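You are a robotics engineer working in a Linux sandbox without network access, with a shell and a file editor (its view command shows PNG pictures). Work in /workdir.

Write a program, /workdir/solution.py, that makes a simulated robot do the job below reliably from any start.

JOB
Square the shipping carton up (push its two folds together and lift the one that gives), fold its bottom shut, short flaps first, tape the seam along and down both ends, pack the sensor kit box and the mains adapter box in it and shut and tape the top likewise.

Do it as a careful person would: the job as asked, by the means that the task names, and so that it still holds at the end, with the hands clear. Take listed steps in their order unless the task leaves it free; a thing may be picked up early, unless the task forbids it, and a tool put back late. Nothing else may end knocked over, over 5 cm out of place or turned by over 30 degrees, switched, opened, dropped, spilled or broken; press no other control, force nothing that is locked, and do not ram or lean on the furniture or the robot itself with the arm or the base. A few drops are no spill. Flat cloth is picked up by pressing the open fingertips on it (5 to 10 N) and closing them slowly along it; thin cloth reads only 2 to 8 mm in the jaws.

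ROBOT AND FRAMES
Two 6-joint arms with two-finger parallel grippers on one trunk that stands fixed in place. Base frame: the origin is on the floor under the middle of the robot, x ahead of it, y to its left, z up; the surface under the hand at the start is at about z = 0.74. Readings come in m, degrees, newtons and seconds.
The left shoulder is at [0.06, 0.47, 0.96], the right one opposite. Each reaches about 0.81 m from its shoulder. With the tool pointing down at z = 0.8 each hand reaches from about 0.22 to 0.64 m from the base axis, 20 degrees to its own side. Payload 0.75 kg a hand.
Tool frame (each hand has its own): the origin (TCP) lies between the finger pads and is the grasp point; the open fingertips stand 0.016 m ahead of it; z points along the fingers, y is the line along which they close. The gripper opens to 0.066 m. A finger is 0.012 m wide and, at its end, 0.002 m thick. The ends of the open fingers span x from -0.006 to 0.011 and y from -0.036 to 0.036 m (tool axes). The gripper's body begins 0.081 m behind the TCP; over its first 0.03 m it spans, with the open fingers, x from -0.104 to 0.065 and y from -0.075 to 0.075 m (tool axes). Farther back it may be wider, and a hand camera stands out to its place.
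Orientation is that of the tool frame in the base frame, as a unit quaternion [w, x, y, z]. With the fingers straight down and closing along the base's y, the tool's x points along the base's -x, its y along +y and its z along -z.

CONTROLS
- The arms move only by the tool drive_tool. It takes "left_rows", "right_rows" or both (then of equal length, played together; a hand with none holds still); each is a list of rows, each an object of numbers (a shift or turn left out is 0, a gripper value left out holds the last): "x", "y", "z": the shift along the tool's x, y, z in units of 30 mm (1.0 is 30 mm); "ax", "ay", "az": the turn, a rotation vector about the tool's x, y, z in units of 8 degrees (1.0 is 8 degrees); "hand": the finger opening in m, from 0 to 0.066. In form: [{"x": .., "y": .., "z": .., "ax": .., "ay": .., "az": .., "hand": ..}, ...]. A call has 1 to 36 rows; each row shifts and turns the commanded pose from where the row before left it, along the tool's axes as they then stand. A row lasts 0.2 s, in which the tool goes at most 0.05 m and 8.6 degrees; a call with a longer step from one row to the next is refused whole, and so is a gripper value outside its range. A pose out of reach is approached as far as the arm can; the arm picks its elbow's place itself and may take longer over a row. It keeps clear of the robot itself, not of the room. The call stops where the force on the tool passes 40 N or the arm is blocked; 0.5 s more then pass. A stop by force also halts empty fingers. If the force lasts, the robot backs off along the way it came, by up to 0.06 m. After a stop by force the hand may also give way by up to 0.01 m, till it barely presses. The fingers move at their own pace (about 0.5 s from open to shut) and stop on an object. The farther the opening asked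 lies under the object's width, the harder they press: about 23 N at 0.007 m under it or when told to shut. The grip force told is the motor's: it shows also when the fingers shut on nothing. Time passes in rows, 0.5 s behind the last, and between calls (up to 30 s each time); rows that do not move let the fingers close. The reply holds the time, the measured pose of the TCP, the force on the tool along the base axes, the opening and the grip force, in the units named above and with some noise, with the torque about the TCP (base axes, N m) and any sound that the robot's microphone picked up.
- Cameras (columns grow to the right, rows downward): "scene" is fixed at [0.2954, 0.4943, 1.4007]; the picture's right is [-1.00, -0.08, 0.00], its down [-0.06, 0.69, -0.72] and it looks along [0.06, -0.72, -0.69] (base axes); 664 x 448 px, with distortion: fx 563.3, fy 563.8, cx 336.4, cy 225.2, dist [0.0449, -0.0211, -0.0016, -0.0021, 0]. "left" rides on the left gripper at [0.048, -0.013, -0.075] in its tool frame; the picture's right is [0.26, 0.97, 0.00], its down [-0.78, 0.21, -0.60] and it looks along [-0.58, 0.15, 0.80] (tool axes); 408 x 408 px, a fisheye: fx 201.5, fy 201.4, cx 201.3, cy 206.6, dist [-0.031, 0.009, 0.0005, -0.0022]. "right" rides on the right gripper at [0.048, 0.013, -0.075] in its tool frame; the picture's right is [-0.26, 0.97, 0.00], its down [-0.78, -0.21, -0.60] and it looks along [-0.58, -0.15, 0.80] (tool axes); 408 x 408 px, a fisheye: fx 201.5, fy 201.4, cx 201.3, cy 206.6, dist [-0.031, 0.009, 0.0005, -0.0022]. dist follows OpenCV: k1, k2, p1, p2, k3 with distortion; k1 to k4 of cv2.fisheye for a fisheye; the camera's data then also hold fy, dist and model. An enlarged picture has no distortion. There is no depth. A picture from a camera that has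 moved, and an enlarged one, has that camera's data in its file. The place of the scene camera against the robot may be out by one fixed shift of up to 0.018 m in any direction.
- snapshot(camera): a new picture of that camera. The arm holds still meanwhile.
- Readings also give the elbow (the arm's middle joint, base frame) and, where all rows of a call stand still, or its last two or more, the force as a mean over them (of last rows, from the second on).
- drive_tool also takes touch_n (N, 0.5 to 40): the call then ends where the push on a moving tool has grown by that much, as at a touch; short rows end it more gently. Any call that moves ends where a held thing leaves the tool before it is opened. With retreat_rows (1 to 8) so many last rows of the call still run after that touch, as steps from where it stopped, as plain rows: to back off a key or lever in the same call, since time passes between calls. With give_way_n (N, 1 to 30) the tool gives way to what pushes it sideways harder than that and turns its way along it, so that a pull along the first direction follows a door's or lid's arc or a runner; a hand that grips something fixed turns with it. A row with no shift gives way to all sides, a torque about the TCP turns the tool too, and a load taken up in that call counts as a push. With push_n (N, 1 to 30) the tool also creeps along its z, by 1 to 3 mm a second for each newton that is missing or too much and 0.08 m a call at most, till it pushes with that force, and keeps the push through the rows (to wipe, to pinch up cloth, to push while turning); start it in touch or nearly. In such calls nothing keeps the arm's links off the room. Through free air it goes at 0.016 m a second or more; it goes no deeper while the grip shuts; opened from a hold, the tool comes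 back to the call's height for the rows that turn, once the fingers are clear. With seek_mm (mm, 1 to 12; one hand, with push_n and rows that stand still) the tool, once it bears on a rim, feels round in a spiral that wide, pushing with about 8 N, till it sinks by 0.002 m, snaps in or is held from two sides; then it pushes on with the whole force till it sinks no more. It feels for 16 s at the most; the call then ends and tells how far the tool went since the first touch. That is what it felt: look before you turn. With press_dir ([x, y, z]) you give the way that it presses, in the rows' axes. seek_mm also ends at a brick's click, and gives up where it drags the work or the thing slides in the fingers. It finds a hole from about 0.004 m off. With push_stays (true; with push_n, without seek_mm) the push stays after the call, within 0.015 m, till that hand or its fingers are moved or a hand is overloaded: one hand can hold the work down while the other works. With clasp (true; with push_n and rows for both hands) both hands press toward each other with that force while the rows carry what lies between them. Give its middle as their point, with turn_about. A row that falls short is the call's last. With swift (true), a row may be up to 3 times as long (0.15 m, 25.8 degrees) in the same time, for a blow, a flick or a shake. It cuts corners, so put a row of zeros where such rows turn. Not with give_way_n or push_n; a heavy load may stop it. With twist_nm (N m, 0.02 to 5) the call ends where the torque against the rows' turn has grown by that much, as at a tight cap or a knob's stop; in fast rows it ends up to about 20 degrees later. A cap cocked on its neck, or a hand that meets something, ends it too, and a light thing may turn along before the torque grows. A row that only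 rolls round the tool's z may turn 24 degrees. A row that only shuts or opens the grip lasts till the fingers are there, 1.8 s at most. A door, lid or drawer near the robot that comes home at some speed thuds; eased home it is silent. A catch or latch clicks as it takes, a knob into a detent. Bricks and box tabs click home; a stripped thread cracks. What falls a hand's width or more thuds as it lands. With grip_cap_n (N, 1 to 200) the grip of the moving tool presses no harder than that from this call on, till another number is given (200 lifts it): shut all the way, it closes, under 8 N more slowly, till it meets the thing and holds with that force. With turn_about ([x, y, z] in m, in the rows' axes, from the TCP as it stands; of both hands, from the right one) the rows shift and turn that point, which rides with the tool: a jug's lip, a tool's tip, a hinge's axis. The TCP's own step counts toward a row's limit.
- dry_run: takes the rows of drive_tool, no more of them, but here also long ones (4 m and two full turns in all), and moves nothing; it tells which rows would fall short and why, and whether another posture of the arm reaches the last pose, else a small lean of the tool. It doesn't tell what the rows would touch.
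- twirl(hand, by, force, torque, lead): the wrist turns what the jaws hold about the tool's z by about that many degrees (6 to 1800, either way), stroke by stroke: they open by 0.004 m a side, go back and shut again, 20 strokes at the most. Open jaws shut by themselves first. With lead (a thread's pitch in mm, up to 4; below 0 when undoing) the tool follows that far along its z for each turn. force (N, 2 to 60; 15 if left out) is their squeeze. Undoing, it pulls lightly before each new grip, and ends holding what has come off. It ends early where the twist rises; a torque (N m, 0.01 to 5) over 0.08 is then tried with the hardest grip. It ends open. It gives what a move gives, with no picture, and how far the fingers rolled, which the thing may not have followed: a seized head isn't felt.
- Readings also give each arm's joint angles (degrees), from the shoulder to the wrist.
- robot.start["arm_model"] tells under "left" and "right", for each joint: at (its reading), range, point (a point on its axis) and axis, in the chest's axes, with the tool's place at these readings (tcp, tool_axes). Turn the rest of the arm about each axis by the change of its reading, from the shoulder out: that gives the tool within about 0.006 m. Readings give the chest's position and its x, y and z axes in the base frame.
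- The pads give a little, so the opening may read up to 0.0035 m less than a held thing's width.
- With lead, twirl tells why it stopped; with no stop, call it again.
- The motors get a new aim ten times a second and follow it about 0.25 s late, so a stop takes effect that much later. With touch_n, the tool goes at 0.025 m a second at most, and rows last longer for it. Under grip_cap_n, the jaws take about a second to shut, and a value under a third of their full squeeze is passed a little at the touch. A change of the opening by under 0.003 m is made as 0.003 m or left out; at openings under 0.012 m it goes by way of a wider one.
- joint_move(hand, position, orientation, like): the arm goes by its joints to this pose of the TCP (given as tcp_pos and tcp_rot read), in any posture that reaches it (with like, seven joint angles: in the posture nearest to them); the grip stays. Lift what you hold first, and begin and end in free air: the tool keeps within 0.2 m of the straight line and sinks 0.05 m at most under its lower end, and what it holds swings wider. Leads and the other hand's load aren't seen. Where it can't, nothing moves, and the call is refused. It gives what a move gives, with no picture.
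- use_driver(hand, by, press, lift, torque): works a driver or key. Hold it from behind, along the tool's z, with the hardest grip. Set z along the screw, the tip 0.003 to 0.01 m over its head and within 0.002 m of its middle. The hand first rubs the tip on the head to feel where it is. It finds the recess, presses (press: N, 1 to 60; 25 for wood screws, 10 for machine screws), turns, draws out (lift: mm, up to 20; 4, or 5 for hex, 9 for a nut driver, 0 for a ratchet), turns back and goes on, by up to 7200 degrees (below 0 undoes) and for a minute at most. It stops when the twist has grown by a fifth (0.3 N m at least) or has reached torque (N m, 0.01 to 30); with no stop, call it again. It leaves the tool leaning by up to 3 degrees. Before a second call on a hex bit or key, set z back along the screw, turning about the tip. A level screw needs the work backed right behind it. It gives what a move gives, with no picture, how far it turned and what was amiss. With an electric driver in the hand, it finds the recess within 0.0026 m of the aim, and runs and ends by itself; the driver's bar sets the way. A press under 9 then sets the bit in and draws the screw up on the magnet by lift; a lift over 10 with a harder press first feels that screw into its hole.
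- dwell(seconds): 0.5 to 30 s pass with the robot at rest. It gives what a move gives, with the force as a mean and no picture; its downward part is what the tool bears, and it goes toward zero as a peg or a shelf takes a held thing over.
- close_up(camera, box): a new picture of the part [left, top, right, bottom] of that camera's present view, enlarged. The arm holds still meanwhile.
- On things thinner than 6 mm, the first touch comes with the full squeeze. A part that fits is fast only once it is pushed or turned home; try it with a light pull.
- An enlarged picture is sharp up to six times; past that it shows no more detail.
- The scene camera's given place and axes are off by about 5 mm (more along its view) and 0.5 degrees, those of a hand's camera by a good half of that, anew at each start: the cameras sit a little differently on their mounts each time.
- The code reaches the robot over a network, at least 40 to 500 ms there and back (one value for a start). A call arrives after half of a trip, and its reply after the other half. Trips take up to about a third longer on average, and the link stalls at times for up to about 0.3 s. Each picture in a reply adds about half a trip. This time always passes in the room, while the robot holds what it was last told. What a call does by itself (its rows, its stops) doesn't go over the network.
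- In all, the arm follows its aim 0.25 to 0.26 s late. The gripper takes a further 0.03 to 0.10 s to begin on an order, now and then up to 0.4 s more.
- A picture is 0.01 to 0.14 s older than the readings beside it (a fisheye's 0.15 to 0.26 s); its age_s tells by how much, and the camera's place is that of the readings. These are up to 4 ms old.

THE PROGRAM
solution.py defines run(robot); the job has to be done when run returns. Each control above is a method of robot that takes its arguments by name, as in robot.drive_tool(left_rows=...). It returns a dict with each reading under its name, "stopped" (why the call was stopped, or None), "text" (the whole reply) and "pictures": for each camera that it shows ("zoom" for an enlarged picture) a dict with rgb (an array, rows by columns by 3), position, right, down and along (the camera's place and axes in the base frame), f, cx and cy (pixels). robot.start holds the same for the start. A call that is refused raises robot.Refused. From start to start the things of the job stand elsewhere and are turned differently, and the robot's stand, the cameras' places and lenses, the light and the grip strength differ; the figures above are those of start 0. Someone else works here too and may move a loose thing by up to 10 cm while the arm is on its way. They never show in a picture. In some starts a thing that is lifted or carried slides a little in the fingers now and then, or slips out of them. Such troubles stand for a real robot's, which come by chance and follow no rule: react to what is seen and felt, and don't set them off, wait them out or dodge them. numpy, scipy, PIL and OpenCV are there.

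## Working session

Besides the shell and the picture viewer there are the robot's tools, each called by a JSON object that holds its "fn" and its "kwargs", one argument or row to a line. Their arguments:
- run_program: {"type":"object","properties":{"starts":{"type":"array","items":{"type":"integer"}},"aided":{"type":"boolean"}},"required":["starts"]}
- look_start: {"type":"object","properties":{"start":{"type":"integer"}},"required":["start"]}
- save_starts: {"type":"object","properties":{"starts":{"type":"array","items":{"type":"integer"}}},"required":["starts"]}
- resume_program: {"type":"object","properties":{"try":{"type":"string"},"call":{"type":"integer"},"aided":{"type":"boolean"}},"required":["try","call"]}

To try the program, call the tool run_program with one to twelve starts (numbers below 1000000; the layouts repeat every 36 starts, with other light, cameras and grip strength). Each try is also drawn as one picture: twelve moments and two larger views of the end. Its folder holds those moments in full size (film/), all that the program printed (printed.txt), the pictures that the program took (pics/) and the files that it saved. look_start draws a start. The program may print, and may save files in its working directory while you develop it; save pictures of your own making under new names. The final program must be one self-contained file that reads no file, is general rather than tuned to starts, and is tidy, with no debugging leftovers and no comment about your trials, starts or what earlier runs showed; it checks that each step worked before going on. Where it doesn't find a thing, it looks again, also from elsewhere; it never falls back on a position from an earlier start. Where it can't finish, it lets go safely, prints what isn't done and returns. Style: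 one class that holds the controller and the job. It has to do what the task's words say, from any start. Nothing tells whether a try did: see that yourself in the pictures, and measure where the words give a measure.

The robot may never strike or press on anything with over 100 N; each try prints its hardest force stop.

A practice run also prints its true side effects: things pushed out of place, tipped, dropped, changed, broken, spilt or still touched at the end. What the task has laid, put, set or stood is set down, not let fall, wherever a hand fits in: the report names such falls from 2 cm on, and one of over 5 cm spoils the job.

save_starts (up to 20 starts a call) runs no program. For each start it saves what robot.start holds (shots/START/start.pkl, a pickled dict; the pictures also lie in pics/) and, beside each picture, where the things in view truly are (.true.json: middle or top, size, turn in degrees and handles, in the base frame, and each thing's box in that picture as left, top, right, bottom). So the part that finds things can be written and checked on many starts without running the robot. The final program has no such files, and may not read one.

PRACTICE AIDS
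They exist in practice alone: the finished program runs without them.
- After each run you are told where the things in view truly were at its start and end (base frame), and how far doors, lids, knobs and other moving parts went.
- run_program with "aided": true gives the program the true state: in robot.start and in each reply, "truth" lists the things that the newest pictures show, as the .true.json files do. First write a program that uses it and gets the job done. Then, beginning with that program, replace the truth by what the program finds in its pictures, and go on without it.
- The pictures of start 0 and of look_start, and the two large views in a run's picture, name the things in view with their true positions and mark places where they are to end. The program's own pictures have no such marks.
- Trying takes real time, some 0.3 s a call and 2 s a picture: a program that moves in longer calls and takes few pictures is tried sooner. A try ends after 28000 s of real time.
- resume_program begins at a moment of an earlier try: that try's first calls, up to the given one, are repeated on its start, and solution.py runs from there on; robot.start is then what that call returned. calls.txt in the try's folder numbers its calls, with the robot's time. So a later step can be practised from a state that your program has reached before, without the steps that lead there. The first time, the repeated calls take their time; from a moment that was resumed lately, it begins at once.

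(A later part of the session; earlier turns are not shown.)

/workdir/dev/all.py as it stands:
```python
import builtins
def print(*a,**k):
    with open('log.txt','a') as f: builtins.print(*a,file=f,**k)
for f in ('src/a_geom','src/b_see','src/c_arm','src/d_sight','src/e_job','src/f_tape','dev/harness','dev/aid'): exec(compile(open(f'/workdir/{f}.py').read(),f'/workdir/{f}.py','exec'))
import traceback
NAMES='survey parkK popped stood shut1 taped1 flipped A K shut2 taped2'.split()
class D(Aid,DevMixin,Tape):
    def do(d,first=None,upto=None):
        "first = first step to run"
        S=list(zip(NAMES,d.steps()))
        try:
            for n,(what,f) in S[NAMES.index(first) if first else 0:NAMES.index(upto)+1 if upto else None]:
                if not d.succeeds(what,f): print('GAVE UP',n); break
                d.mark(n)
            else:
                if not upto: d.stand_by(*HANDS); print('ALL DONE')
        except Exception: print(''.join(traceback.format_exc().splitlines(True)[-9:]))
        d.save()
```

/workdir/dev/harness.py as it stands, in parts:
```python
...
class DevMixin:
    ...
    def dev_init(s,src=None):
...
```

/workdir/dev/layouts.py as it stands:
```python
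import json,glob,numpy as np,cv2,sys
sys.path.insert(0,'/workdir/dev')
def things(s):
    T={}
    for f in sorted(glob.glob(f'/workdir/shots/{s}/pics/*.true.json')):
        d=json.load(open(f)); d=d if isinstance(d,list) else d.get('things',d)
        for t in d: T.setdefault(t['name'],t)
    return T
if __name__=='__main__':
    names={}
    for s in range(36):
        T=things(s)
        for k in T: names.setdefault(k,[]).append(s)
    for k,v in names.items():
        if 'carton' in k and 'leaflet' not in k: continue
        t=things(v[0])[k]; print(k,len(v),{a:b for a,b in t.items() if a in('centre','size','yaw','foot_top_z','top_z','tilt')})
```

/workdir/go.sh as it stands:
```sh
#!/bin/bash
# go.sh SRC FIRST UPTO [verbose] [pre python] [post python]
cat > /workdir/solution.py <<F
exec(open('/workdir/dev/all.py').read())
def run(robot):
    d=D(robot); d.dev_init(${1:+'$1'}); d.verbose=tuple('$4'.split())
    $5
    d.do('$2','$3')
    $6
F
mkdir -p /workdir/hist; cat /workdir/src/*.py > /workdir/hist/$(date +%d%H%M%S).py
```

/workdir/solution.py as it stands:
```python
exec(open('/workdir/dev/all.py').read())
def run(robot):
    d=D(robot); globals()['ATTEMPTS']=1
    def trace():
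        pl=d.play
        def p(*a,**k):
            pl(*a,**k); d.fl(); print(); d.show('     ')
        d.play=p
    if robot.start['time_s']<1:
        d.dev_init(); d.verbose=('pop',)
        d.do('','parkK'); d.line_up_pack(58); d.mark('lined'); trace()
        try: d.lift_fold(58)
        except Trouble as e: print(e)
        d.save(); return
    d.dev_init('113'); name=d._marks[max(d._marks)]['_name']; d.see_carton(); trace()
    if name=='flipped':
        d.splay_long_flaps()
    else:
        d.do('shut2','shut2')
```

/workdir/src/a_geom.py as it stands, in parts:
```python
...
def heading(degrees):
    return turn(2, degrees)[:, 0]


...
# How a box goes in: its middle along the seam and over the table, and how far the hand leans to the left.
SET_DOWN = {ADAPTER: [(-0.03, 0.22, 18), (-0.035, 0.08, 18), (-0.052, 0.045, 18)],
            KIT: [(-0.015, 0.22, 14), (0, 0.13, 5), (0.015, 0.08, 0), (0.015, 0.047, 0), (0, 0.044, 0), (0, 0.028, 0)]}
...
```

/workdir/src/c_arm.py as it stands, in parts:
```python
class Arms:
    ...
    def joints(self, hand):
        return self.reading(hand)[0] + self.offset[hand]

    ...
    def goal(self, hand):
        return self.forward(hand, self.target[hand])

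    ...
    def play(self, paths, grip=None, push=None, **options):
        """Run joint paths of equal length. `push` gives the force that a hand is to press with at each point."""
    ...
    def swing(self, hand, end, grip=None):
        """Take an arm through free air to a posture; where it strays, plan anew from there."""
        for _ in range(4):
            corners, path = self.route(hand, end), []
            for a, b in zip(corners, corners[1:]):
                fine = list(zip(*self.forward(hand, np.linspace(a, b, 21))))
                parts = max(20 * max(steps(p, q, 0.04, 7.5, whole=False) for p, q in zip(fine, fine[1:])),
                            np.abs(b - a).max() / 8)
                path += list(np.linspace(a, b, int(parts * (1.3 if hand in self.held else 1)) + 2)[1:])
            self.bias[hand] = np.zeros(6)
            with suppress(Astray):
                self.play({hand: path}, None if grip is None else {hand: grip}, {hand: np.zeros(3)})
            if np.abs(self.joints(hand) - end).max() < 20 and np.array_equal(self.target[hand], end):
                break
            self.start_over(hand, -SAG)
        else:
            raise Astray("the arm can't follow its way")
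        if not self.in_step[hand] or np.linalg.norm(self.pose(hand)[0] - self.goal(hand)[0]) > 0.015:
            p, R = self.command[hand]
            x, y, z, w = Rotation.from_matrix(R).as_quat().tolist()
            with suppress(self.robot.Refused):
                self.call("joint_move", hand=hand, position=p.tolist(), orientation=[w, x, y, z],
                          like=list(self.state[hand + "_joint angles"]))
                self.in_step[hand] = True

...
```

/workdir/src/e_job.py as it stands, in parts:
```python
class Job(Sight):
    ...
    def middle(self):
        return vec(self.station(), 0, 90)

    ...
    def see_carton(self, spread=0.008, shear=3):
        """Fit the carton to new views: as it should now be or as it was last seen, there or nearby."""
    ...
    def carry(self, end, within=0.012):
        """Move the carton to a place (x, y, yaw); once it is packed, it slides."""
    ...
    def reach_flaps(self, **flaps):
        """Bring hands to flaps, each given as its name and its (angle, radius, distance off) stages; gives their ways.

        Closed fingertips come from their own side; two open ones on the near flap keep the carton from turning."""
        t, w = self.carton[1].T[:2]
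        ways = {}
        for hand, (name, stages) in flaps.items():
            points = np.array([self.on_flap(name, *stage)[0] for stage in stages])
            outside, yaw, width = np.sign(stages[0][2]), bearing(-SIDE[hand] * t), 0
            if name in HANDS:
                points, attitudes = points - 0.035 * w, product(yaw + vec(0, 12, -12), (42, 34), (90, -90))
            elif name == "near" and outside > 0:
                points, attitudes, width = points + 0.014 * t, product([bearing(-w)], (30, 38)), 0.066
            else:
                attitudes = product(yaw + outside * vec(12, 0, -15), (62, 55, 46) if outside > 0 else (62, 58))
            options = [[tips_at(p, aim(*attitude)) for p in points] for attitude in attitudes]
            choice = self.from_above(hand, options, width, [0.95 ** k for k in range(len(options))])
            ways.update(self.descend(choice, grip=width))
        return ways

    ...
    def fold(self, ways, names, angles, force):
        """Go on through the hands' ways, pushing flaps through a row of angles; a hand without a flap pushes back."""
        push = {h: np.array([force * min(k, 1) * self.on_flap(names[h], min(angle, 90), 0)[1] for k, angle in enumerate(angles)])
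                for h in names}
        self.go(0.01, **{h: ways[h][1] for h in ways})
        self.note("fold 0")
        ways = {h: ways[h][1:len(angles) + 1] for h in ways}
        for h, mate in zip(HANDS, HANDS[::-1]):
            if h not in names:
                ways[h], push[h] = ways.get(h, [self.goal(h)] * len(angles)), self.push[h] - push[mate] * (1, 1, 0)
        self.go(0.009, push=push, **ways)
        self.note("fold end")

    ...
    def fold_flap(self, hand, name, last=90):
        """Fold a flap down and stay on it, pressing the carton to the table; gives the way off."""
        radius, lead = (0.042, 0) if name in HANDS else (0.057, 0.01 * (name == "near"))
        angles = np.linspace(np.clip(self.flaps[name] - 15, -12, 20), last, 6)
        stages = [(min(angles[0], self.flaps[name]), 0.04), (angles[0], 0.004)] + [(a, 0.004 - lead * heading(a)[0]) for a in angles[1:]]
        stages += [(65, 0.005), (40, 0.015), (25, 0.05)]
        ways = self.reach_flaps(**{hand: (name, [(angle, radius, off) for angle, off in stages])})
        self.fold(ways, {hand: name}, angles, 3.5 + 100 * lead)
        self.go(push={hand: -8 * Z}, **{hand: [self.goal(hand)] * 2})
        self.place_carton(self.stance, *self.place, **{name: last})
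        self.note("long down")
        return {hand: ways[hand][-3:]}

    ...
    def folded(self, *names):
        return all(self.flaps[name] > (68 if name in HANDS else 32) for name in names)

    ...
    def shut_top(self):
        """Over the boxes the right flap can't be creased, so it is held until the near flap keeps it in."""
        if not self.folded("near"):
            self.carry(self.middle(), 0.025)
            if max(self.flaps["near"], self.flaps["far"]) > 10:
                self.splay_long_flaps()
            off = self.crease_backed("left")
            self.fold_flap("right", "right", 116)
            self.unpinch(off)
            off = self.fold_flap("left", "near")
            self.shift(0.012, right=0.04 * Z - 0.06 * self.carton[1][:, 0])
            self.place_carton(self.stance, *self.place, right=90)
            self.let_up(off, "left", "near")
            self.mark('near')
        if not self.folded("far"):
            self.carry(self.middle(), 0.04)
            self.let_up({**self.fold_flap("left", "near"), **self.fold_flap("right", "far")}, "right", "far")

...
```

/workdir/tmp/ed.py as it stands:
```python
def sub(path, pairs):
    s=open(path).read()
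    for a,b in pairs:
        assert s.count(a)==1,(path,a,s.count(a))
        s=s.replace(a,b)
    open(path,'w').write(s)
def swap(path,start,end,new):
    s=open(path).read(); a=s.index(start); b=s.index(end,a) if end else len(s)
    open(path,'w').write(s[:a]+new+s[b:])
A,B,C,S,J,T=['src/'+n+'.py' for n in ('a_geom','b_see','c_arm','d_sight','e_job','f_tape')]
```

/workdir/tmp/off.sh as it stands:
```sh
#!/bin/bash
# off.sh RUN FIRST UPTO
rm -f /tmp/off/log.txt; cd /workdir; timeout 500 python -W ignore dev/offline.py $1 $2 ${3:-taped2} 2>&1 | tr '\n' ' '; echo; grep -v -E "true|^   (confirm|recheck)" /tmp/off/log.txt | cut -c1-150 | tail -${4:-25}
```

```bash
cd /workdir && cut -c1-150 runs/114*/log.txt | head -20; cat > tmp/e.py <<'E'
from ed import *
sub(C,[('''                self.play({hand: path}, None if grip is None else {hand: grip}, {hand: np.zeros(3)})
            if np.abs(self.joints(hand) - end).max() < 20 and np.array_equal(self.target[hand], end):
                break
''','''                self.play({hand: path}, None if grip is None else {hand: grip}, {hand: np.zeros(3)})
            if np.abs(self.joints(hand) - end).max() < 25 and np.abs(self.target[hand] - end).max() < 0.1:
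                break
''')])
sub(J,[('''                ways[h], push[h] = ways.get(h, [self.goal(h)] * len(angles)), self.push[h] - push[mate] * (1, 1, 0)
''','''                share = 0.5 if self.push[h].any() else 1
                ways[h], push[h] = ways.get(h, [self.goal(h)] * len(angles)), self.push[h] - push[mate] * (share, share, 0)
'''),
('''        radius, lead = (0.042, 0) if name in HANDS else (0.057, 0.01 * (name == "near"))
''','''        radius, lead = 0.042 if name in HANDS else 0.046 if self.flaps[name] > 32 else 0.057, 0.01 * (name == "near")
'''),
('''        stages = [(min(angles[0], self.flaps[name]), 0.04), (angles[0], 0.004)] + [(a, 0.004 - lead * heading(a)[0]) for a in angles[1:]]
        stages += [(65, 0.005), (40, 0.015), (25, 0.05)]
''','''        stages = [(angles[0], 0.04 - 0.001 * min(self.flaps[name], 0)), (angles[0], 0.004)]
        stages += [(a, 0.004 - lead * heading(a)[0]) for a in angles[1:]] + [(65, 0.005), (40, 0.015), (25, 0.05)]
'''),
('''(68 if name in HANDS else 32)''','''(68 if name in HANDS else 41)'''),
('''        if not self.folded("near"):
            self.carry(self.middle(), 0.025)
            if max''','''        if self.flaps["near"] < 32:
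            self.carry(self.middle(), 0.025)
            if max'''),
('''        if not self.folded("far"):
            self.carry(self.middle(), 0.04)''','''        if not self.folded("near", "far"):
            self.carry(self.middle(), 0.04)''')])
E
PYTHONPATH=tmp python tmp/e.py; cat dev/offline.py | head -60; grep -h "let up near" -B1 runs/{108,111,113}*/log.txt | awk '/true/{printf "%s:%s/%s(%s/%s) ", $2,$10,$11,$(NF-2),$(NF-1)}'
```

```text
== MARK survey call 23 t=37.3 real=83
   recheck mains adapter box [  0.3149   0.0509 146.7876] 0.81
   mains  err [-0.  1.] -0.2
Could not set the two boxes aside: the arm can't follow its way.
   at call 38 80.2 ['clear_table', 'park', 'put_on_deck', 'approach', 'swing']
GAVE UP parkK
   goal [ 0.39  -0.06   0.747] -90
   recheck flat carton [  0.4423  -0.2848 -80.0114] 0.65
   flat c err [ 1. -3.] -0.2 [ 0.4423 -0.2848] -80
# dry check of solution.py with a perfectly tracking stand-in: offline.py RUN MARK  |  offline.py start N
import sys,glob,pickle,os,numpy as np
from scipy.spatial.transform import Rotation
os.makedirs('/tmp/off',exist_ok=True); os.chdir('/tmp/off')
G={'__name__':'sol'}; exec(open('/workdir/solution.py').read(),G)
Arms=G.get('Arms') or G['Packer']; HANDS=G['HANDS']
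S0=pickle.load(open('/workdir/shots/0/start.pkl','rb'))
class Fake:
    Refused=RuntimeError
    def __init__(s):
        s.start=S0; s.a=Arms.__new__(Arms); s.a.offset={h:np.zeros(6) for h in HANDS}; s.a.shoulder={h:np.array([0.06,0.47*G['SIDE'][h],0.96]) for h in HANDS}
        if sys.argv[1]=='start':
            sys.path.insert(0,'/workdir/dev'); import layouts
            st=pickle.load(open(f'/workdir/shots/{sys.argv[2]}/start.pkl','rb')); s.t=0; s.truth=list(layouts.things(int(sys.argv[2])).values())
            s.q={h:np.array(st[h+'_joint angles'])[[0,1,3,4,5,6]] for h in HANDS}; s.cmd={h:s.a.forward(h,s.q[h]) for h in HANDS}; s.w={h:0.066 for h in HANDS}
        else:
            M=pickle.load(open(glob.glob(f'/workdir/runs/{sys.argv[1]}*/marks.pkl')[0],'rb')); s.t=[k for k in M if M[k]['_name']==sys.argv[2]][-1]
            d=pickle.loads(M[s.t]['d']); s.q={h:d['target'][h]-d['offset'][h] for h in HANDS}; s.cmd=dict(d['command']); s.truth=list(d['_truth'].values()); s.w=d.get('_w',{h:0.0 for h in HANDS})
        s.start=s.reply()
    def reply(s):
        r={'time_s':s.t,'stopped':None,'text':'','truth':s.truth,'pictures':{**S0['pictures'],'zoom':S0['pictures']['scene']}}
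        for h in HANDS:
            p,R=s.cmd[h]; x,y,z,w=Rotation.from_matrix(R).as_quat()
            r.update({h+'_tcp_pos':list(p),h+'_tcp_rot':[w,x,y,z],h+'_force':[0,0,0],h+'_wrist_torque':[0,0,0],h+'_grip_width':s.w[h],h+'_gripper_force':0,h+'_joint angles':list(np.insert(s.q[h],2,0))})
        return r
    def drive_tool(s,**k):
        for h in HANDS:
            for row in k.get(h+'_rows',[]):
                p,R=s.cmd[h]; g=lambda *n:np.array([row.get(i,0) for i in n])
                assert np.linalg.norm(g('x','y','z'))*0.03<=0.05 and np.linalg.norm(g('ax','ay','az'))*8<=8.6
                s.cmd[h]=p+R@g('x','y','z')*0.03,R@Rotation.from_rotvec(np.radians(g('ax','ay','az')*8)).as_matrix(); s.w[h]=row.get('hand',s.w[h])
                o=[q for b in(1,-1) if (q:=s.a.inverse(h,s.cmd[h],b)) is not None]
                if o: s.q[h]=min(o,key=lambda q:np.abs(q-s.q[h]).sum())
        s.t+=0.5+0.2*max(len(k.get(h+'_rows',[])) for h in HANDS); return s.reply()
    def __getattr__(s,n): return lambda **k:s.reply()
G['OFFLINE']=True
if 'D' in G and len(sys.argv)>3:
    D=G['D']; F=Fake(); d=D(F); d.dev_init(sys.argv[1])
    d.recheck=lambda n,v:0; d.find=lambda n,v=():None; d.see_gun_in_hand=lambda:True; d.is_taped=lambda:True; d.handle_error=lambda:np.zeros(3); d.is_bottom_up=lambda:d.stance=='inverted'; d.fit_carton=lambda v,s,g,sp,sh=3:(np.array(g,float),1); d.mark=lambda n:print('mark',n,round(F.t))
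    d.yielding=lambda h,q,f:0; d.look=lambda h:None; d.seen=lambda *a:None; d.note=lambda t:None; d.save=lambda:None
    def grip(**k):
        for h,w in k.items():
            near=min((n for n in d.things if n!=G['PACK']),key=lambda n:np.linalg.norm(d.things[n][0]-d.tips(h)))
            F.w[h]=w if w>0.04 else 0.0215 if near==G['GUN'] else G['BOXES'][near][1]
        d.state=F.reply()
    play=d.play
    def spied(paths,*a,**k):
        n=len(next(iter(paths.values()))); q={h:np.array(paths.get(h,[d.target[h]]*n)) for h in HANDS}
        (A,ra),(B,rb)=(d.spheres(h,q[h]) for h in HANDS); g=(np.linalg.norm(A[:,:,None]-B[:,None],axis=-1)-ra[:,None]-rb); i=np.unravel_index(g.argmin(),g.shape)
        if g.min()<0.012: import inspect; print('NEAR',round(g.min()*1000),i[1:],[f.function for f in inspect.stack()[1:6] if f.function not in('go','succeeds','do')],'\n')
        play(paths,*a,**k); d.heard+=' rip'*bool(d.push['right']@d.push['right']>20)
    d.play=spied
    d.grip=grip; d.do(sys.argv[2],sys.argv[3]); sys.exit()
G['run'](Fake())
inv:48/46(-2/-1) inv:49/47(-7/-1) inv:48/48(-5/-1) inv:48/48(-4/-1) upr:51/-30(-1/1) inv:48/48(-4/-1) inv:48/46(-4/-0) inv:48/46(-1/-1) inv:49/49(-2/-1) inv:48/48(-4/-1) inv:49/49(-3/-2) inv:48/48(-0/-1) upr:50/-16(-0/-2) inv:48/48(-0/-3) upr:50/-23(-2/-2) inv:48/48(2/-2) upr:50/-26(0/-0) inv:48/48(-4/-1) inv:48/49(-0/-1) upr:50/-17(1/-3) inv:48/49(-0/-1) inv:48/48(-7/-1) inv:48/48(1/-2) inv:48/46(-4/-1) upr:50/-15(-1/-3) inv:49/49(-2/-1) upr:51/-18(-0/-3) inv:49/49(-4/-1) upr:51/-29(-2/1) inv:48/49(-1/-0) upr:50/-24(0/-1) inv:48/48(-2/-1) inv:48/48(-2/-0) upr:50/-29(-0/0) inv:48/46(-1/-2) inv:49/49(-5/-1) inv:48/47([0.31/0.22) upr:50/-42(-1/4) inv:48/46(-3/-1) upr:50/-30(0/-1) inv:48/49(-2/-1) inv:48/48(-4/-1) inv:49/45(-1/-0) upr:51/-30(-1/1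) 
```

```bash
cd /workdir && cat > tmp/e.py <<'E'
from ed import *
sub(J,[('''        radius, lead = 0.042 if name in HANDS else 0.046 if self.flaps[name] > 32 else 0.057, 0.01 * (name == "near")
''','''        radius = 0.042 if name in HANDS else 0.046 if name == "near" and self.flaps[name] > 32 else 0.057
        lead = 0.01 * (name == "near")
''')])
E
PYTHONPATH=tmp python tmp/e.py; ./go.sh "" "" ""; for r in 113_start21 113_start6 113_start14; do tmp/off.sh $r K shut2 3 2>&1 | cut -c1-600; done; cat > solution.py <<'E'
exec(open('/workdir/dev/all.py').read())
def run(robot):
    d=D(robot); globals()['ATTEMPTS']=1; d.verbose=('fold','long')
    d.dev_init('113'); d.see_carton(); d.do('shut2','shut2')
E
```

```text
        ~~~~~~~~~~~^^^^^^
KeyError: 'sensor kit box'

Traceback (most recent call last):   File "/workdir/dev/offline.py", line 38, in <module>     D=G['D']; F=Fake(); d=D(F); d.dev_init(sys.argv[1])                 ~~~~^^   File "/workdir/dev/offline.py", line 17, in __init__     M=pickle.load(open(glob.glob(f'/workdir/runs/{sys.argv[1]}*/marks.pkl')[0],'rb')); s.t=[k for k in M if M[k]['_name']==sys.argv[2]][-1]                                                                                            ~~~~~~~~~~~~~~~~~~~~~~~~~~~~~~~~~~~~~~~~~~~~^^^^ IndexError: list index out of range 
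grep: /tmp/off/log.txt: No such file or directory

        ~~~~~~~~~~~^^^^^^
KeyError: 'sensor kit box'
```

{"fn": "resume_program", "kwargs": {
  "try": "113_start20",
  "call": 456,
  "aided": true
}}

```text
start 20: the program ran to its end; ended at 906 s after 33 calls; force stops 0; side effects: mains adapter box was let fall 2 cm into its place; picture: runs/117_start20/film.png
truly, at the start (base frame, m): shipping carton middle [0.445, -0.134, 0.742], turned -93.0 degrees; sensor kit box middle [0.529, 0.039, 0.76], turned -173.0 degrees; shipping carton inside top [0.4, -0.131, 0.818], turned -93.0 degrees; mains adapter box middle [0.363, 0.081, 0.76], turned -167.0 degrees; shipping carton back bottom flap middle [0.347, -0.278, 0.751], turned to 0.0 degrees (shut 90.0, open 0.0); shipping carton back wall middle [0.436, -0.283, 0.751], turned to 178.0 degrees (shut 90.0, open 0.0); burnt power module middle [0.341, 0.79, 0.749], turned -84.0 degrees; long thumb nut middle [0.34, 0.906, 0.797], turned -90.0 degrees; shipping carton back top flap middle [0.524, -0.289, 0.751], turned to 0.0 degrees (shut 90.0, open 0.0); shipping carton front bottom flap middle [0.356, -0.128, 0.742], turned to 0.0 degrees (shut 90.0, open 0.0); shipping carton left bottom flap middle [0.362, -0.098, 0.748], turned to 0.0 degrees (shut 90.0, open 0.0); shipping carton left wall middle [0.447, -0.104, 0.748], turned to 2.0 degrees (shut 90.0, open 0.0); shipping carton front top flap middle [0.533, -0.139, 0.742], turned to 0.0 degrees (shut 90.0, open 0.0); shipping carton left top flap middle [0.531, -0.109, 0.748], turned to 0.0 degrees (shut 90.0, open 0.0); module cooler middle [0.341, 0.95, 0.788], turned -90.0 degrees; red tape gun middle [0.46, -0.514,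 0.769], turned -7.0 degrees
truly, at the end (base frame, m): shipping carton middle [0.462, -0.03, 0.792], turned -91.0 degrees; sensor kit box middle [0.385, -0.021, 0.765], turned 180.0 degrees; mains adapter box middle [0.386, -0.074, 0.767], turned 180.0 degrees; shipping carton back top flap middle [0.338, -0.029, 0.867], turned to 52.0 degrees (shut 90.0, open 0.0); shipping carton right top flap middle [0.383, -0.098, 0.841], turned to 87.3 degrees (shut 90.0, open 0.0); shipping carton left top flap middle [0.386, 0.041, 0.829], turned to 104.9 degrees (shut 90.0, open 0.0); shipping carton right wall middle [0.383, -0.136, 0.792], turned to 89.7 degrees (shut 90.0, open 0.0); shipping carton front top flap middle [0.433, -0.03, 0.868], turned to 49.1 degrees (shut 90.0, open 0.0); shipping carton left wall middle [0.386, 0.078, 0.792], turned to 89.7 degrees (shut 90.0, open 0.0); shipping carton back wall middle [0.308, -0.028, 0.792], turned to 90.3 degrees (shut 90.0, open 0.0); blue patch lead middle [0.314, 0.173, 0.743]; shipping carton right bottom flap middle [0.383, -0.098, 0.745], turned to 89.7 degrees (shut 90.0, open 0.0); blue patch plug middle [0.424, 0.153, 0.746], turned -88.0 degrees; blue patch plug middle [0.422, 0.196, 0.746], turned -90.0 degrees; black patch lead middle [0.313, 0.276, 0.743]; black patch plug middle [0.423, 0.251, 0.746], turned -92.0 degrees
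truly, parts that move: shipping carton back bottom flap turns from 90 (shut) to 0 (open) degrees: 0 at the start, 0 to 0 on the way, 0 at the end; shipping carton back wall turns from 90 (shut) to 0 (open) degrees: 178 at the start, 90.3 to 178 on the way, 90.3 at the end; shipping carton back top flap turns from 90 (shut) to 0 (open) degrees: 0 at the start, 0 to 90.4 on the way, 52 at the end; shipping carton front bottom flap turns from 90 (shut) to 0 (open) degrees: 0 at the start, 0 to 0 on the way, 0 at the end; shipping carton left bottom flap turns from 90 (shut) to 0 (open) degrees: 0 at the start, 0 to 0 on the way, 0 at the end; shipping carton left wall turns from 90 (shut) to 0 (open) degrees: 2 at the start, 2 to 89.7 on the way, 89.7 at the end; shipping carton front top flap turns from 90 (shut) to 0 (open) degrees: 0 at the start, -43.4 to 90.4 on the way, 49.1 at the end; shipping carton left top flap turns from 90 (shut) to 0 (open) degrees: 0 at the start, 0 to 104.9 on the way, 104.9 at the end
```

```bash
cd /workdir; cut -c1-200 runs/117*/log.txt
```

```text
restored 113_start20 near 863.2 863.3 8.0
[460] upr true 381 -30 89 -0 105 87 50 -42 | guess 4 11 1 | fit 3 10 0 0 -0 0 -1 4 [0.69]
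[467] fold 0 wall 90 l105 r87 f-42 b50 c=[ 0.381 -0.03   0.792] yaw=89 tilt=90       l dp=[1. 2. 2.] F=[-2.  6.  1.] w=0.0659 r dp=[-0. -2. -4.] F=[3. 2. 1.] w=0.0657
[469] fold end wall 90 l105 r90 f-42 b90 c=[ 0.384 -0.029  0.792] yaw=89 tilt=90       l dp=[5. 1. 5.] F=[-0.  6.  9.] w=0.0659 r dp=[-2. -2. -4.] F=[1. 1. 0.] w=0.0657
[471] long down wall 90 l105 r90 f-42 b90 c=[ 0.384 -0.029  0.792] yaw=89 tilt=90       l dp=[ 5. -1.  5.] F=[ 0. -1. 12.] w=0.0659 r dp=[-2. -2. -4.] F=[ 1.  1. -1.] w=0.0657
[480] fold 0 wall 90 l105 r90 f20 b90 c=[ 0.384 -0.029  0.792] yaw=89 tilt=90       l dp=[ 5. -2.  5.] F=[-0. -1. 12.] w=0.0659 r dp=[-5.  5. -1.] F=[7. 3. 2.] w=0.0
[482] fold end wall 90 l105 r90 f90 b90 c=[ 0.384 -0.029  0.792] yaw=89 tilt=90       l dp=[8. 0. 5.] F=[ 0.  4. 11.] w=0.0657 r dp=[-10.   9.   9.] F=[-3. -7. 16.] w=0.0
[484] long down wall 90 l105 r91 f90 b90 c=[ 0.384 -0.029  0.792] yaw=89 tilt=90       l dp=[8. 0. 4.] F=[ 1.  2. 12.] w=0.0657 r dp=[-9.  9.  9.] F=[-1. -4. 21.] w=0.0
[489] upr true 384 -29 89 -0 105 87 52 49 | guess -0 9 1 | fit 5 10 0 0 -1 -2 -1 -1 [0.65]
   let up far 72 15
== MARK shut2 call 489 t=905.8 real=114
```

```bash
cd /workdir && sed -i 's/(-0.052, 0.045, 18)/(-0.052, 0.039, 18)/' src/a_geom.py && sed -i "s/M\[k\]\['_name'\]==sys.argv\[2\]\]/M[k]['_name']==sys.argv[2].split(':')[0]]/; s/d.do(sys.argv\[2\],sys.argv\[3\])/d.do(sys.argv[2].split(':')[-1],sys.argv[3])/" dev/offline.py && ./go.sh "" "" ""; for r in 113_start21 113_start14; do tmp/off.sh $r A:K shut2 3 2>&1 | cut -c1-900; done; tmp/off.sh 113_start21 flipped:A A 3 | cut -c1-600;  tmp/off.sh 113_start13 carried:taped1 taped1 3 | cut -c1-600; python dev/layouts.py | head -40
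```

```text
    ~~~~~~~~~~~~^^^^^^^^^^^^^^^^^^^^^^^^^^^^^^^^^
TypeError: <lambda>() takes 2 positional arguments but 3 were given


    ~~~~~~~~~~~~^^^^^^^^^^^^^^^^^^^^^^^^^^^^^^^^^
TypeError: <lambda>() takes 2 positional arguments but 3 were given

NEAR -8 (np.int64(12), np.int64(9)) ['swing', 'approach', 'descend', 'reach_flaps', 'splay_long_flaps']   NEAR -8 (np.int64(12), np.int64(9)) ['descend', 'reach_flaps', 'splay_long_flaps', 'pack']   NEAR 10 (np.int64(12), np.int64(9)) ['settle', 'descend', 'reach_flaps', 'splay_long_flaps', 'pack']   NEAR 10 (np.int64(12), np.int64(9)) ['settle', 'descend', 'reach_flaps', 'splay_long_flaps', 'pack']   NEAR 10 (np.int64(12), np.int64(9)) ['settle', 'descend', 'reach_flaps', 'splay_long_flaps', 'pack']   NEAR 10 (np.int64(12), np.int64(9)) ['settle', 'descend', 'reach_flaps', 'splay_long_flaps',
    ~~~~~~~~~~~~^^^^^^^^^^^^^^^^^^^^^^^^^^^^^^^^^
TypeError: <lambda>() takes 2 positional arguments but 3 were given

mark carried 419 NEAR -1 (np.int64(12), np.int64(17)) ['roll', 'follow_seam', 'lay_strip', 'tape']   NEAR 1 (np.int64(12), np.int64(17)) ['lay_strip', 'tape']   mark mid 492 NEAR -3 (np.int64(12), np.int64(17)) ['roll', 'follow_seam', 'lay_strip', 'tape']   NEAR -16 (np.int64(12), np.int64(17)) ['roll', 'follow_seam', 'lay_strip', 'tape']   NEAR -16 (np.int64(12), np.int64(17)) ['roll', 'follow_seam', 'lay_strip', 'tape']   NEAR -4 (np.int64(12), np.int64(17)) ['roll', 'follow_seam', 'lay_strip', 'tape']   NEAR 1 (np.int64(8), np.int64(17)) ['roll', 'follow_seam', 'lay_strip', 'tape']   NEAR 0
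restored 113_start13 carried 418.8 418.8 0.0
   station [  0.39   -0.155 127.   ] 8
sensor kit box 36 {'centre': [0.477, 0.026, 0.76], 'size': [0.11, 0.054, 0.04], 'yaw': 50.0, 'tilt': 0, 'foot_top_z': [0.74, 0.78]}
mains adapter box 36 {'centre': [0.329, 0.071, 0.76], 'size': [0.082, 0.05, 0.04], 'yaw': -134.0, 'tilt': 0, 'foot_top_z': [0.74, 0.78]}
red tape gun 8 {'centre': [0.502, -0.491, 0.769], 'size': [0.307, 0.125, 0.058], 'yaw': 17.0, 'tilt': 0, 'foot_top_z': [0.74, 0.798]}
blue patch lead 30 {'centre': [0.313, 0.172, 0.743], 'top_z': 0.746}
blue patch plug 30 {'centre': [0.422, 0.148, 0.746], 'size': [0.012, 0.012, 0.046], 'yaw': -90.0, 'tilt': 90, 'foot_top_z': [0.74, 0.752]}
burnt power module 5 {'centre': [0.34, 0.84, 0.749], 'size': [0.058, 0.037, 0.019], 'yaw': -84.0, 'tilt': 0, 'foot_top_z': [0.74, 0.759]}
long thumb nut 5 {'centre': [0.34, 0.956, 0.797], 'size': [0.025, 0.025, 0.034], 'yaw': -90.0, 'tilt': 0, 'foot_top_z': [0.78, 0.814]}
green patch plug 5 {'centre': [0.422, 0.454, 0.746], 'size': [0.012, 0.012, 0.046], 'yaw': -90.0, 'tilt': 90, 'foot_top_z': [0.74, 0.752]}
green patch lead 3 {'centre': [0.313, 0.43, 0.743], 'top_z': 0.746}
black patch plug 17 {'centre': [0.422, 0.352, 0.746], 'size': [0.012, 0.012, 0.046], 'yaw': -90.0, 'tilt': 90, 'foot_top_z': [0.74, 0.752]}
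black patch lead 11 {'centre': [0.313, 0.376, 0.743], 'top_z': 0.746}
module cooler 1 {'centre': [0.341, 0.95, 0.788], 'size': [0.112, 0.044, 0.028], 'yaw': -90.0, 'tilt': 0, 'foot_top_z': [0.774, 0.802]}
```

```bash
cd /workdir && sed -i 's/if outside > 0 else (62, 58))/if outside > 0 else (60, 57))/' src/e_job.py && sed -i 's/d.recheck=lambda n,v:0/d.recheck=lambda n,v,e=0:0/' dev/offline.py && ./go.sh "" "" ""; for r in 113_start21 113_start14; do tmp/off.sh $r flipped:A shut2 3 2>&1 | sed "s/np.int64//g; s/'//g" | cut -c1-1300; done; ./go.sh "" "" "" "steer pop" "globals()['ATTEMPTS']=3"
```

```text
NEAR -5 ((12), (9)) [swing, approach, descend, reach_flaps, splay_long_flaps]   NEAR -4 ((12), (9)) [descend, reach_flaps, splay_long_flaps, pack]   mark A 717 mark K 760 mark near 819 mark shut2 854 
restored 113_start21 flipped 645.8 645.8 0.0
   let up near 59 8
   let up far 61 -3
NEAR -5 ((12), (9)) [swing, approach, descend, reach_flaps, splay_long_flaps]   NEAR -4 ((12), (9)) [descend, reach_flaps, splay_long_flaps, pack]   mark A 678 mark K 720 mark near 787 mark shut2 822 
restored 113_start14 flipped 605.2 605.2 0.0
   let up near 59 2
   let up far 61 -4
```

{"fn": "run_program", "kwargs": {
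  "starts": [17,18,22,23,24,25,26,27,28,29,30,31],
  "aided": true
}}

```text
start 17: the program ran to its end; ended at 1109 s after 574 calls; force stops 0; side effects: none; picture: runs/118_start17/film.png
truly, at the start (base frame, m): shipping carton middle [0.428, -0.208, 0.742], turned -80.0 degrees; sensor kit box middle [0.572, 0.004, 0.76], turned -118.0 degrees; shipping carton inside top [0.384, -0.216, 0.818], turned -80.0 degrees; mains adapter box middle [0.315, 0.05, 0.76], turned 147.0 degrees; shipping carton back wall middle [0.455, -0.356, 0.751], turned to 178.0 degrees (shut 90.0, open 0.0); shipping carton back bottom flap middle [0.368, -0.372, 0.751], turned to 0.0 degrees (shut 90.0, open 0.0); shipping carton right wall middle [0.46, -0.385, 0.744], turned to 2.0 degrees (shut 90.0, open 0.0); shipping carton back top flap middle [0.542, -0.34, 0.751], turned to 0.0 degrees (shut 90.0, open 0.0); shipping carton right bottom flap middle [0.377, -0.4, 0.744], turned to -0.0 degrees (shut 90.0, open 0.0); shipping carton left wall middle [0.423, -0.178, 0.748], turned to 2.0 degrees (shut 90.0, open 0.0); shipping carton front bottom flap middle [0.341, -0.224, 0.742], turned to 0.0 degrees (shut 90.0, open 0.0); shipping carton right top flap middle [0.544, -0.37, 0.744], turned to -0.0 degrees (shut 90.0, open 0.0); shipping carton left bottom flap middle [0.339, -0.194, 0.748], turned to 0.0 degrees (shut 90.0, open 0.0); blue patch plug middle [0.422, 0.148, 0.746], turned -90.0 degrees; shipping carton front top flap middle [0.515, -0.192, 0.742], turned to 0.0 degrees (shut 90.0, open 0.0); shipping carton left top flap middle [0.506, -0.163, 0.748], turned to 0.0 degrees (shut 90.0, open 0.0)
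truly, at the end (base frame, m): shipping carton middle [0.457, -0.101, 0.792], turned -55.0 degrees; shipping carton back top flap middle [0.366, -0.172, 0.843], turned to 90.1 degrees (shut 90.0, open 0.0); shipping carton right top flap middle [0.434, -0.205, 0.839], turned to 90.0 degrees (shut 90.0, open 0.0); green patch lead middle [0.313, 0.38, 0.743]; shipping carton back wall middle [0.335, -0.194, 0.792], turned to 92.5 degrees (shut 90.0, open 0.0); black patch lead middle [0.313, 0.276, 0.743]; green patch plug middle [0.422, 0.356, 0.746], turned -90.0 degrees; shipping carton right wall middle [0.458, -0.235, 0.792], turned to 87.5 degrees (shut 90.0, open 0.0); green patch plug middle [0.422, 0.404, 0.746], turned -90.0 degrees; shipping carton front top flap middle [0.426, -0.123, 0.843], turned to 90.3 degrees (shut 90.0, open 0.0); black patch plug middle [0.422, 0.252, 0.746], turned -90.0 degrees; shipping carton left top flap middle [0.357, -0.089, 0.829], turned to 104.7 degrees (shut 90.0, open 0.0); blue patch lead middle [0.312, 0.174, 0.743]; blue patch plug middle [0.422, 0.196, 0.746], turned -90.0 degrees; blue patch plug middle [0.421, 0.155, 0.746], turned -87.0 degrees; shipping carton left wall middle [0.334, -0.06, 0.792], turned to 87.5 degrees (shut 90.0, open 0.0)
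truly, parts that move: shipping carton back wall turns from 90 (shut) to 0 (open) degrees: 178 at the start, 45 to 178 on the way, 92.5 at the end; shipping carton back bottom flap turns from 90 (shut) to 0 (open) degrees: 0 at the start, -1.5 to 90.4 on the way, 90 at the end; shipping carton right wall turns from 90 (shut) to 0 (open) degrees: 2 at the start, 2 to 135 on the way, 87.5 at the end; shipping carton back top flap turns from 90 (shut) to 0 (open) degrees: 0 at the start, -47.8 to 90.8 on the way, 90.1 at the end; shipping carton right bottom flap turns from 90 (shut) to 0 (open) degrees: -0 at the start, -0 to 172 on the way, 89.7 at the end; shipping carton left wall turns from 90 (shut) to 0 (open) degrees: 2 at the start, 2 to 135 on the way, 87.5 at the end; shipping carton front bottom flap turns from 90 (shut) to 0 (open) degrees: 0 at the start, -1.5 to 90.4 on the way, 90 at the end; shipping carton right top flap turns from 90 (shut) to 0 (open) degrees: -0 at the start, -0 to 108.9 on the way, 90 at the end

start 18: the program ran to its end; ended at 1079 s after 596 calls; force stops 1, the hardest at 40 N; side effects: none; picture: runs/118_start18/film.png
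truly, at the start (base frame, m): shipping carton middle [0.375, -0.165, 0.742], turned -90.0 degrees; sensor kit box middle [0.591, -0.046, 0.76], turned 163.0 degrees; shipping carton inside top [0.331, -0.165, 0.818], turned -90.0 degrees; mains adapter box middle [0.478, 0.074, 0.76], turned 139.0 degrees; shipping carton back bottom flap middle [0.287, -0.315, 0.751], turned to 0.0 degrees (shut 90.0, open 0.0); shipping carton back wall middle [0.375, -0.315, 0.751], turned to 178.0 degrees (shut 90.0, open 0.0); shipping carton right bottom flap middle [0.291, -0.345, 0.744], turned to -0.0 degrees (shut 90.0, open 0.0); blue patch lead middle [0.313, 0.172, 0.743]; shipping carton right wall middle [0.375, -0.345, 0.744], turned to 2.0 degrees (shut 90.0, open 0.0); shipping carton front bottom flap middle [0.287, -0.165, 0.742], turned to 0.0 degrees (shut 90.0, open 0.0); shipping carton left bottom flap middle [0.291, -0.135, 0.748], turned to 0.0 degrees (shut 90.0, open 0.0); shipping carton left wall middle [0.376, -0.135, 0.748], turned to 2.0 degrees (shut 90.0, open 0.0); blue patch plug middle [0.422, 0.148, 0.746], turned -90.0 degrees; shipping carton back top flap middle [0.464, -0.315, 0.751], turned to 0.0 degrees (shut 90.0, open 0.0); shipping carton right top flap middle [0.46, -0.345, 0.744], turned to -0.0 degrees (shut 90.0, open 0.0); shipping carton front top flap middle [0.464, -0.165, 0.742], turned to 0.0 degrees (shut 90.0, open 0.0)
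truly, at the end (base frame, m): shipping carton middle [0.455, -0.117, 0.792], turned -56.0 degrees; sensor kit box middle [0.393, -0.159, 0.763], turned -144.0 degrees; mains adapter box middle [0.429, -0.208, 0.767], turned -146.0 degrees; shipping carton back top flap middle [0.356, -0.191, 0.866], turned to 52.7 degrees (shut 90.0, open 0.0); shipping carton right top flap middle [0.43, -0.22, 0.84], turned to 88.8 degrees (shut 90.0, open 0.0); shipping carton front top flap middle [0.432, -0.132, 0.87], turned to 45.7 degrees (shut 90.0, open 0.0); shipping carton right wall middle [0.453, -0.251, 0.792], turned to 87.4 degrees (shut 90.0, open 0.0); shipping carton back wall middle [0.331, -0.208, 0.792], turned to 92.6 degrees (shut 90.0, open 0.0); shipping carton left top flap middle [0.355, -0.104, 0.829], turned to 104.8 degrees (shut 90.0, open 0.0); shipping carton right bottom flap middle [0.43, -0.22, 0.745], turned to 89.7 degrees (shut 90.0, open 0.0); green patch lead middle [0.313, 0.38, 0.743]; black patch lead middle [0.313, 0.276, 0.743]; green patch plug middle [0.422, 0.356, 0.746], turned -90.0 degrees; green patch plug middle [0.422, 0.404, 0.746], turned -90.0 degrees; black patch plug middle [0.422, 0.3, 0.746], turned -90.0 degrees; shipping carton left wall middle [0.333, -0.074, 0.792], turned to 87.4 degrees (shut 90.0, open 0.0)
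truly, parts that move: shipping carton back bottom flap turns from 90 (shut) to 0 (open) degrees: 0 at the start, -1.5 to 90.4 on the way, 90 at the end; shipping carton back wall turns from 90 (shut) to 0 (open) degrees: 178 at the start, 45 to 178 on the way, 92.6 at the end; shipping carton right bottom flap turns from 90 (shut) to 0 (open) degrees: -0 at the start, -0 to 172 on the way, 89.7 at the end; shipping carton right wall turns from 90 (shut) to 0 (open) degrees: 2 at the start, 2 to 135 on the way, 87.4 at the end; shipping carton front bottom flap turns from 90 (shut) to 0 (open) degrees: 0 at the start, -1.4 to 90.5 on the way, 90 at the end; shipping carton left bottom flap turns from 90 (shut) to 0 (open) degrees: 0 at the start, 0 to 172 on the way, 90 at the end; shipping carton left wall turns from 90 (shut) to 0 (open) degrees: 2 at the start, 2 to 135 on the way, 87.4 at the end; shipping carton back top flap turns from 90 (shut) to 0 (open) degrees: 0 at the start, -57.7 to 90.8 on the way, 52.7 at the end

start 22: the program ran to its end; ended at 1116 s after 588 calls; force stops 0; side effects: none; picture: runs/118_start22/film.png
truly, at the start (base frame, m): shipping carton middle [0.375, -0.065, 0.742], turned -90.0 degrees; sensor kit box middle [0.607, 0.089, 0.76], turned 70.0 degrees; shipping carton inside top [0.331, -0.065, 0.818], turned -90.0 degrees; mains adapter box middle [0.493, 0.121, 0.76], turned 139.0 degrees; shipping carton back bottom flap middle [0.287, -0.215, 0.751], turned to 0.0 degrees (shut 90.0, open 0.0); shipping carton front bottom flap middle [0.287, -0.065, 0.742], turned to 0.0 degrees (shut 90.0, open 0.0); shipping carton left bottom flap middle [0.291, -0.035, 0.748], turned to 0.0 degrees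 (shut 90.0, open 0.0); shipping carton back wall middle [0.375, -0.215, 0.751], turned to 178.0 degrees (shut 90.0, open 0.0); shipping carton left wall middle [0.375, -0.035, 0.748], turned to 2.0 degrees (shut 90.0, open 0.0); burnt power module middle [0.341, 0.89, 0.749], turned -84.0 degrees; shipping carton back top flap middle [0.464, -0.215, 0.751], turned to 0.0 degrees (shut 90.0, open 0.0); shipping carton left top flap middle [0.46, -0.035, 0.748], turned to 0.0 degrees (shut 90.0, open 0.0); shipping carton front top flap middle [0.464, -0.065, 0.742], turned to 0.0 degrees (shut 90.0, open 0.0); long thumb nut middle [0.34, 1.006, 0.797], turned -90.0 degrees; green patch plug middle [0.422, 0.504, 0.746], turned -90.0 degrees; green patch lead middle [0.313, 0.48, 0.743]
truly, at the end (base frame, m): shipping carton middle [0.447, -0.107, 0.792], turned -55.0 degrees; shipping carton back top flap middle [0.356, -0.179, 0.843], turned to 90.1 degrees (shut 90.0, open 0.0); shipping carton right top flap middle [0.424, -0.211, 0.839], turned to 90.0 degrees (shut 90.0, open 0.0); shipping carton back wall middle [0.325, -0.201, 0.792], turned to 92.5 degrees (shut 90.0, open 0.0); black patch lead middle [0.313, 0.376, 0.743]; blue patch lead middle [0.314, 0.272, 0.743]; black patch plug middle [0.422, 0.352, 0.746], turned -90.0 degrees; shipping carton front top flap middle [0.416, -0.129, 0.843], turned to 90.3 degrees (shut 90.0, open 0.0); black patch plug middle [0.422, 0.4, 0.746], turned -90.0 degrees; green patch lead middle [0.313, 0.48, 0.743]; blue patch plug middle [0.422, 0.296, 0.746], turned -90.0 degrees; red tape gun middle [0.436, -0.454, 0.769], turned 7.0 degrees; green patch plug middle [0.422, 0.456, 0.746], turned -90.0 degrees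; blue patch plug middle [0.423, 0.251, 0.746], turned -89.0 degrees; shipping carton left top flap middle [0.347, -0.096, 0.829], turned to 104.8 degrees (shut 90.0, open 0.0); green patch plug middle [0.422, 0.504, 0.746], turned -90.0 degrees
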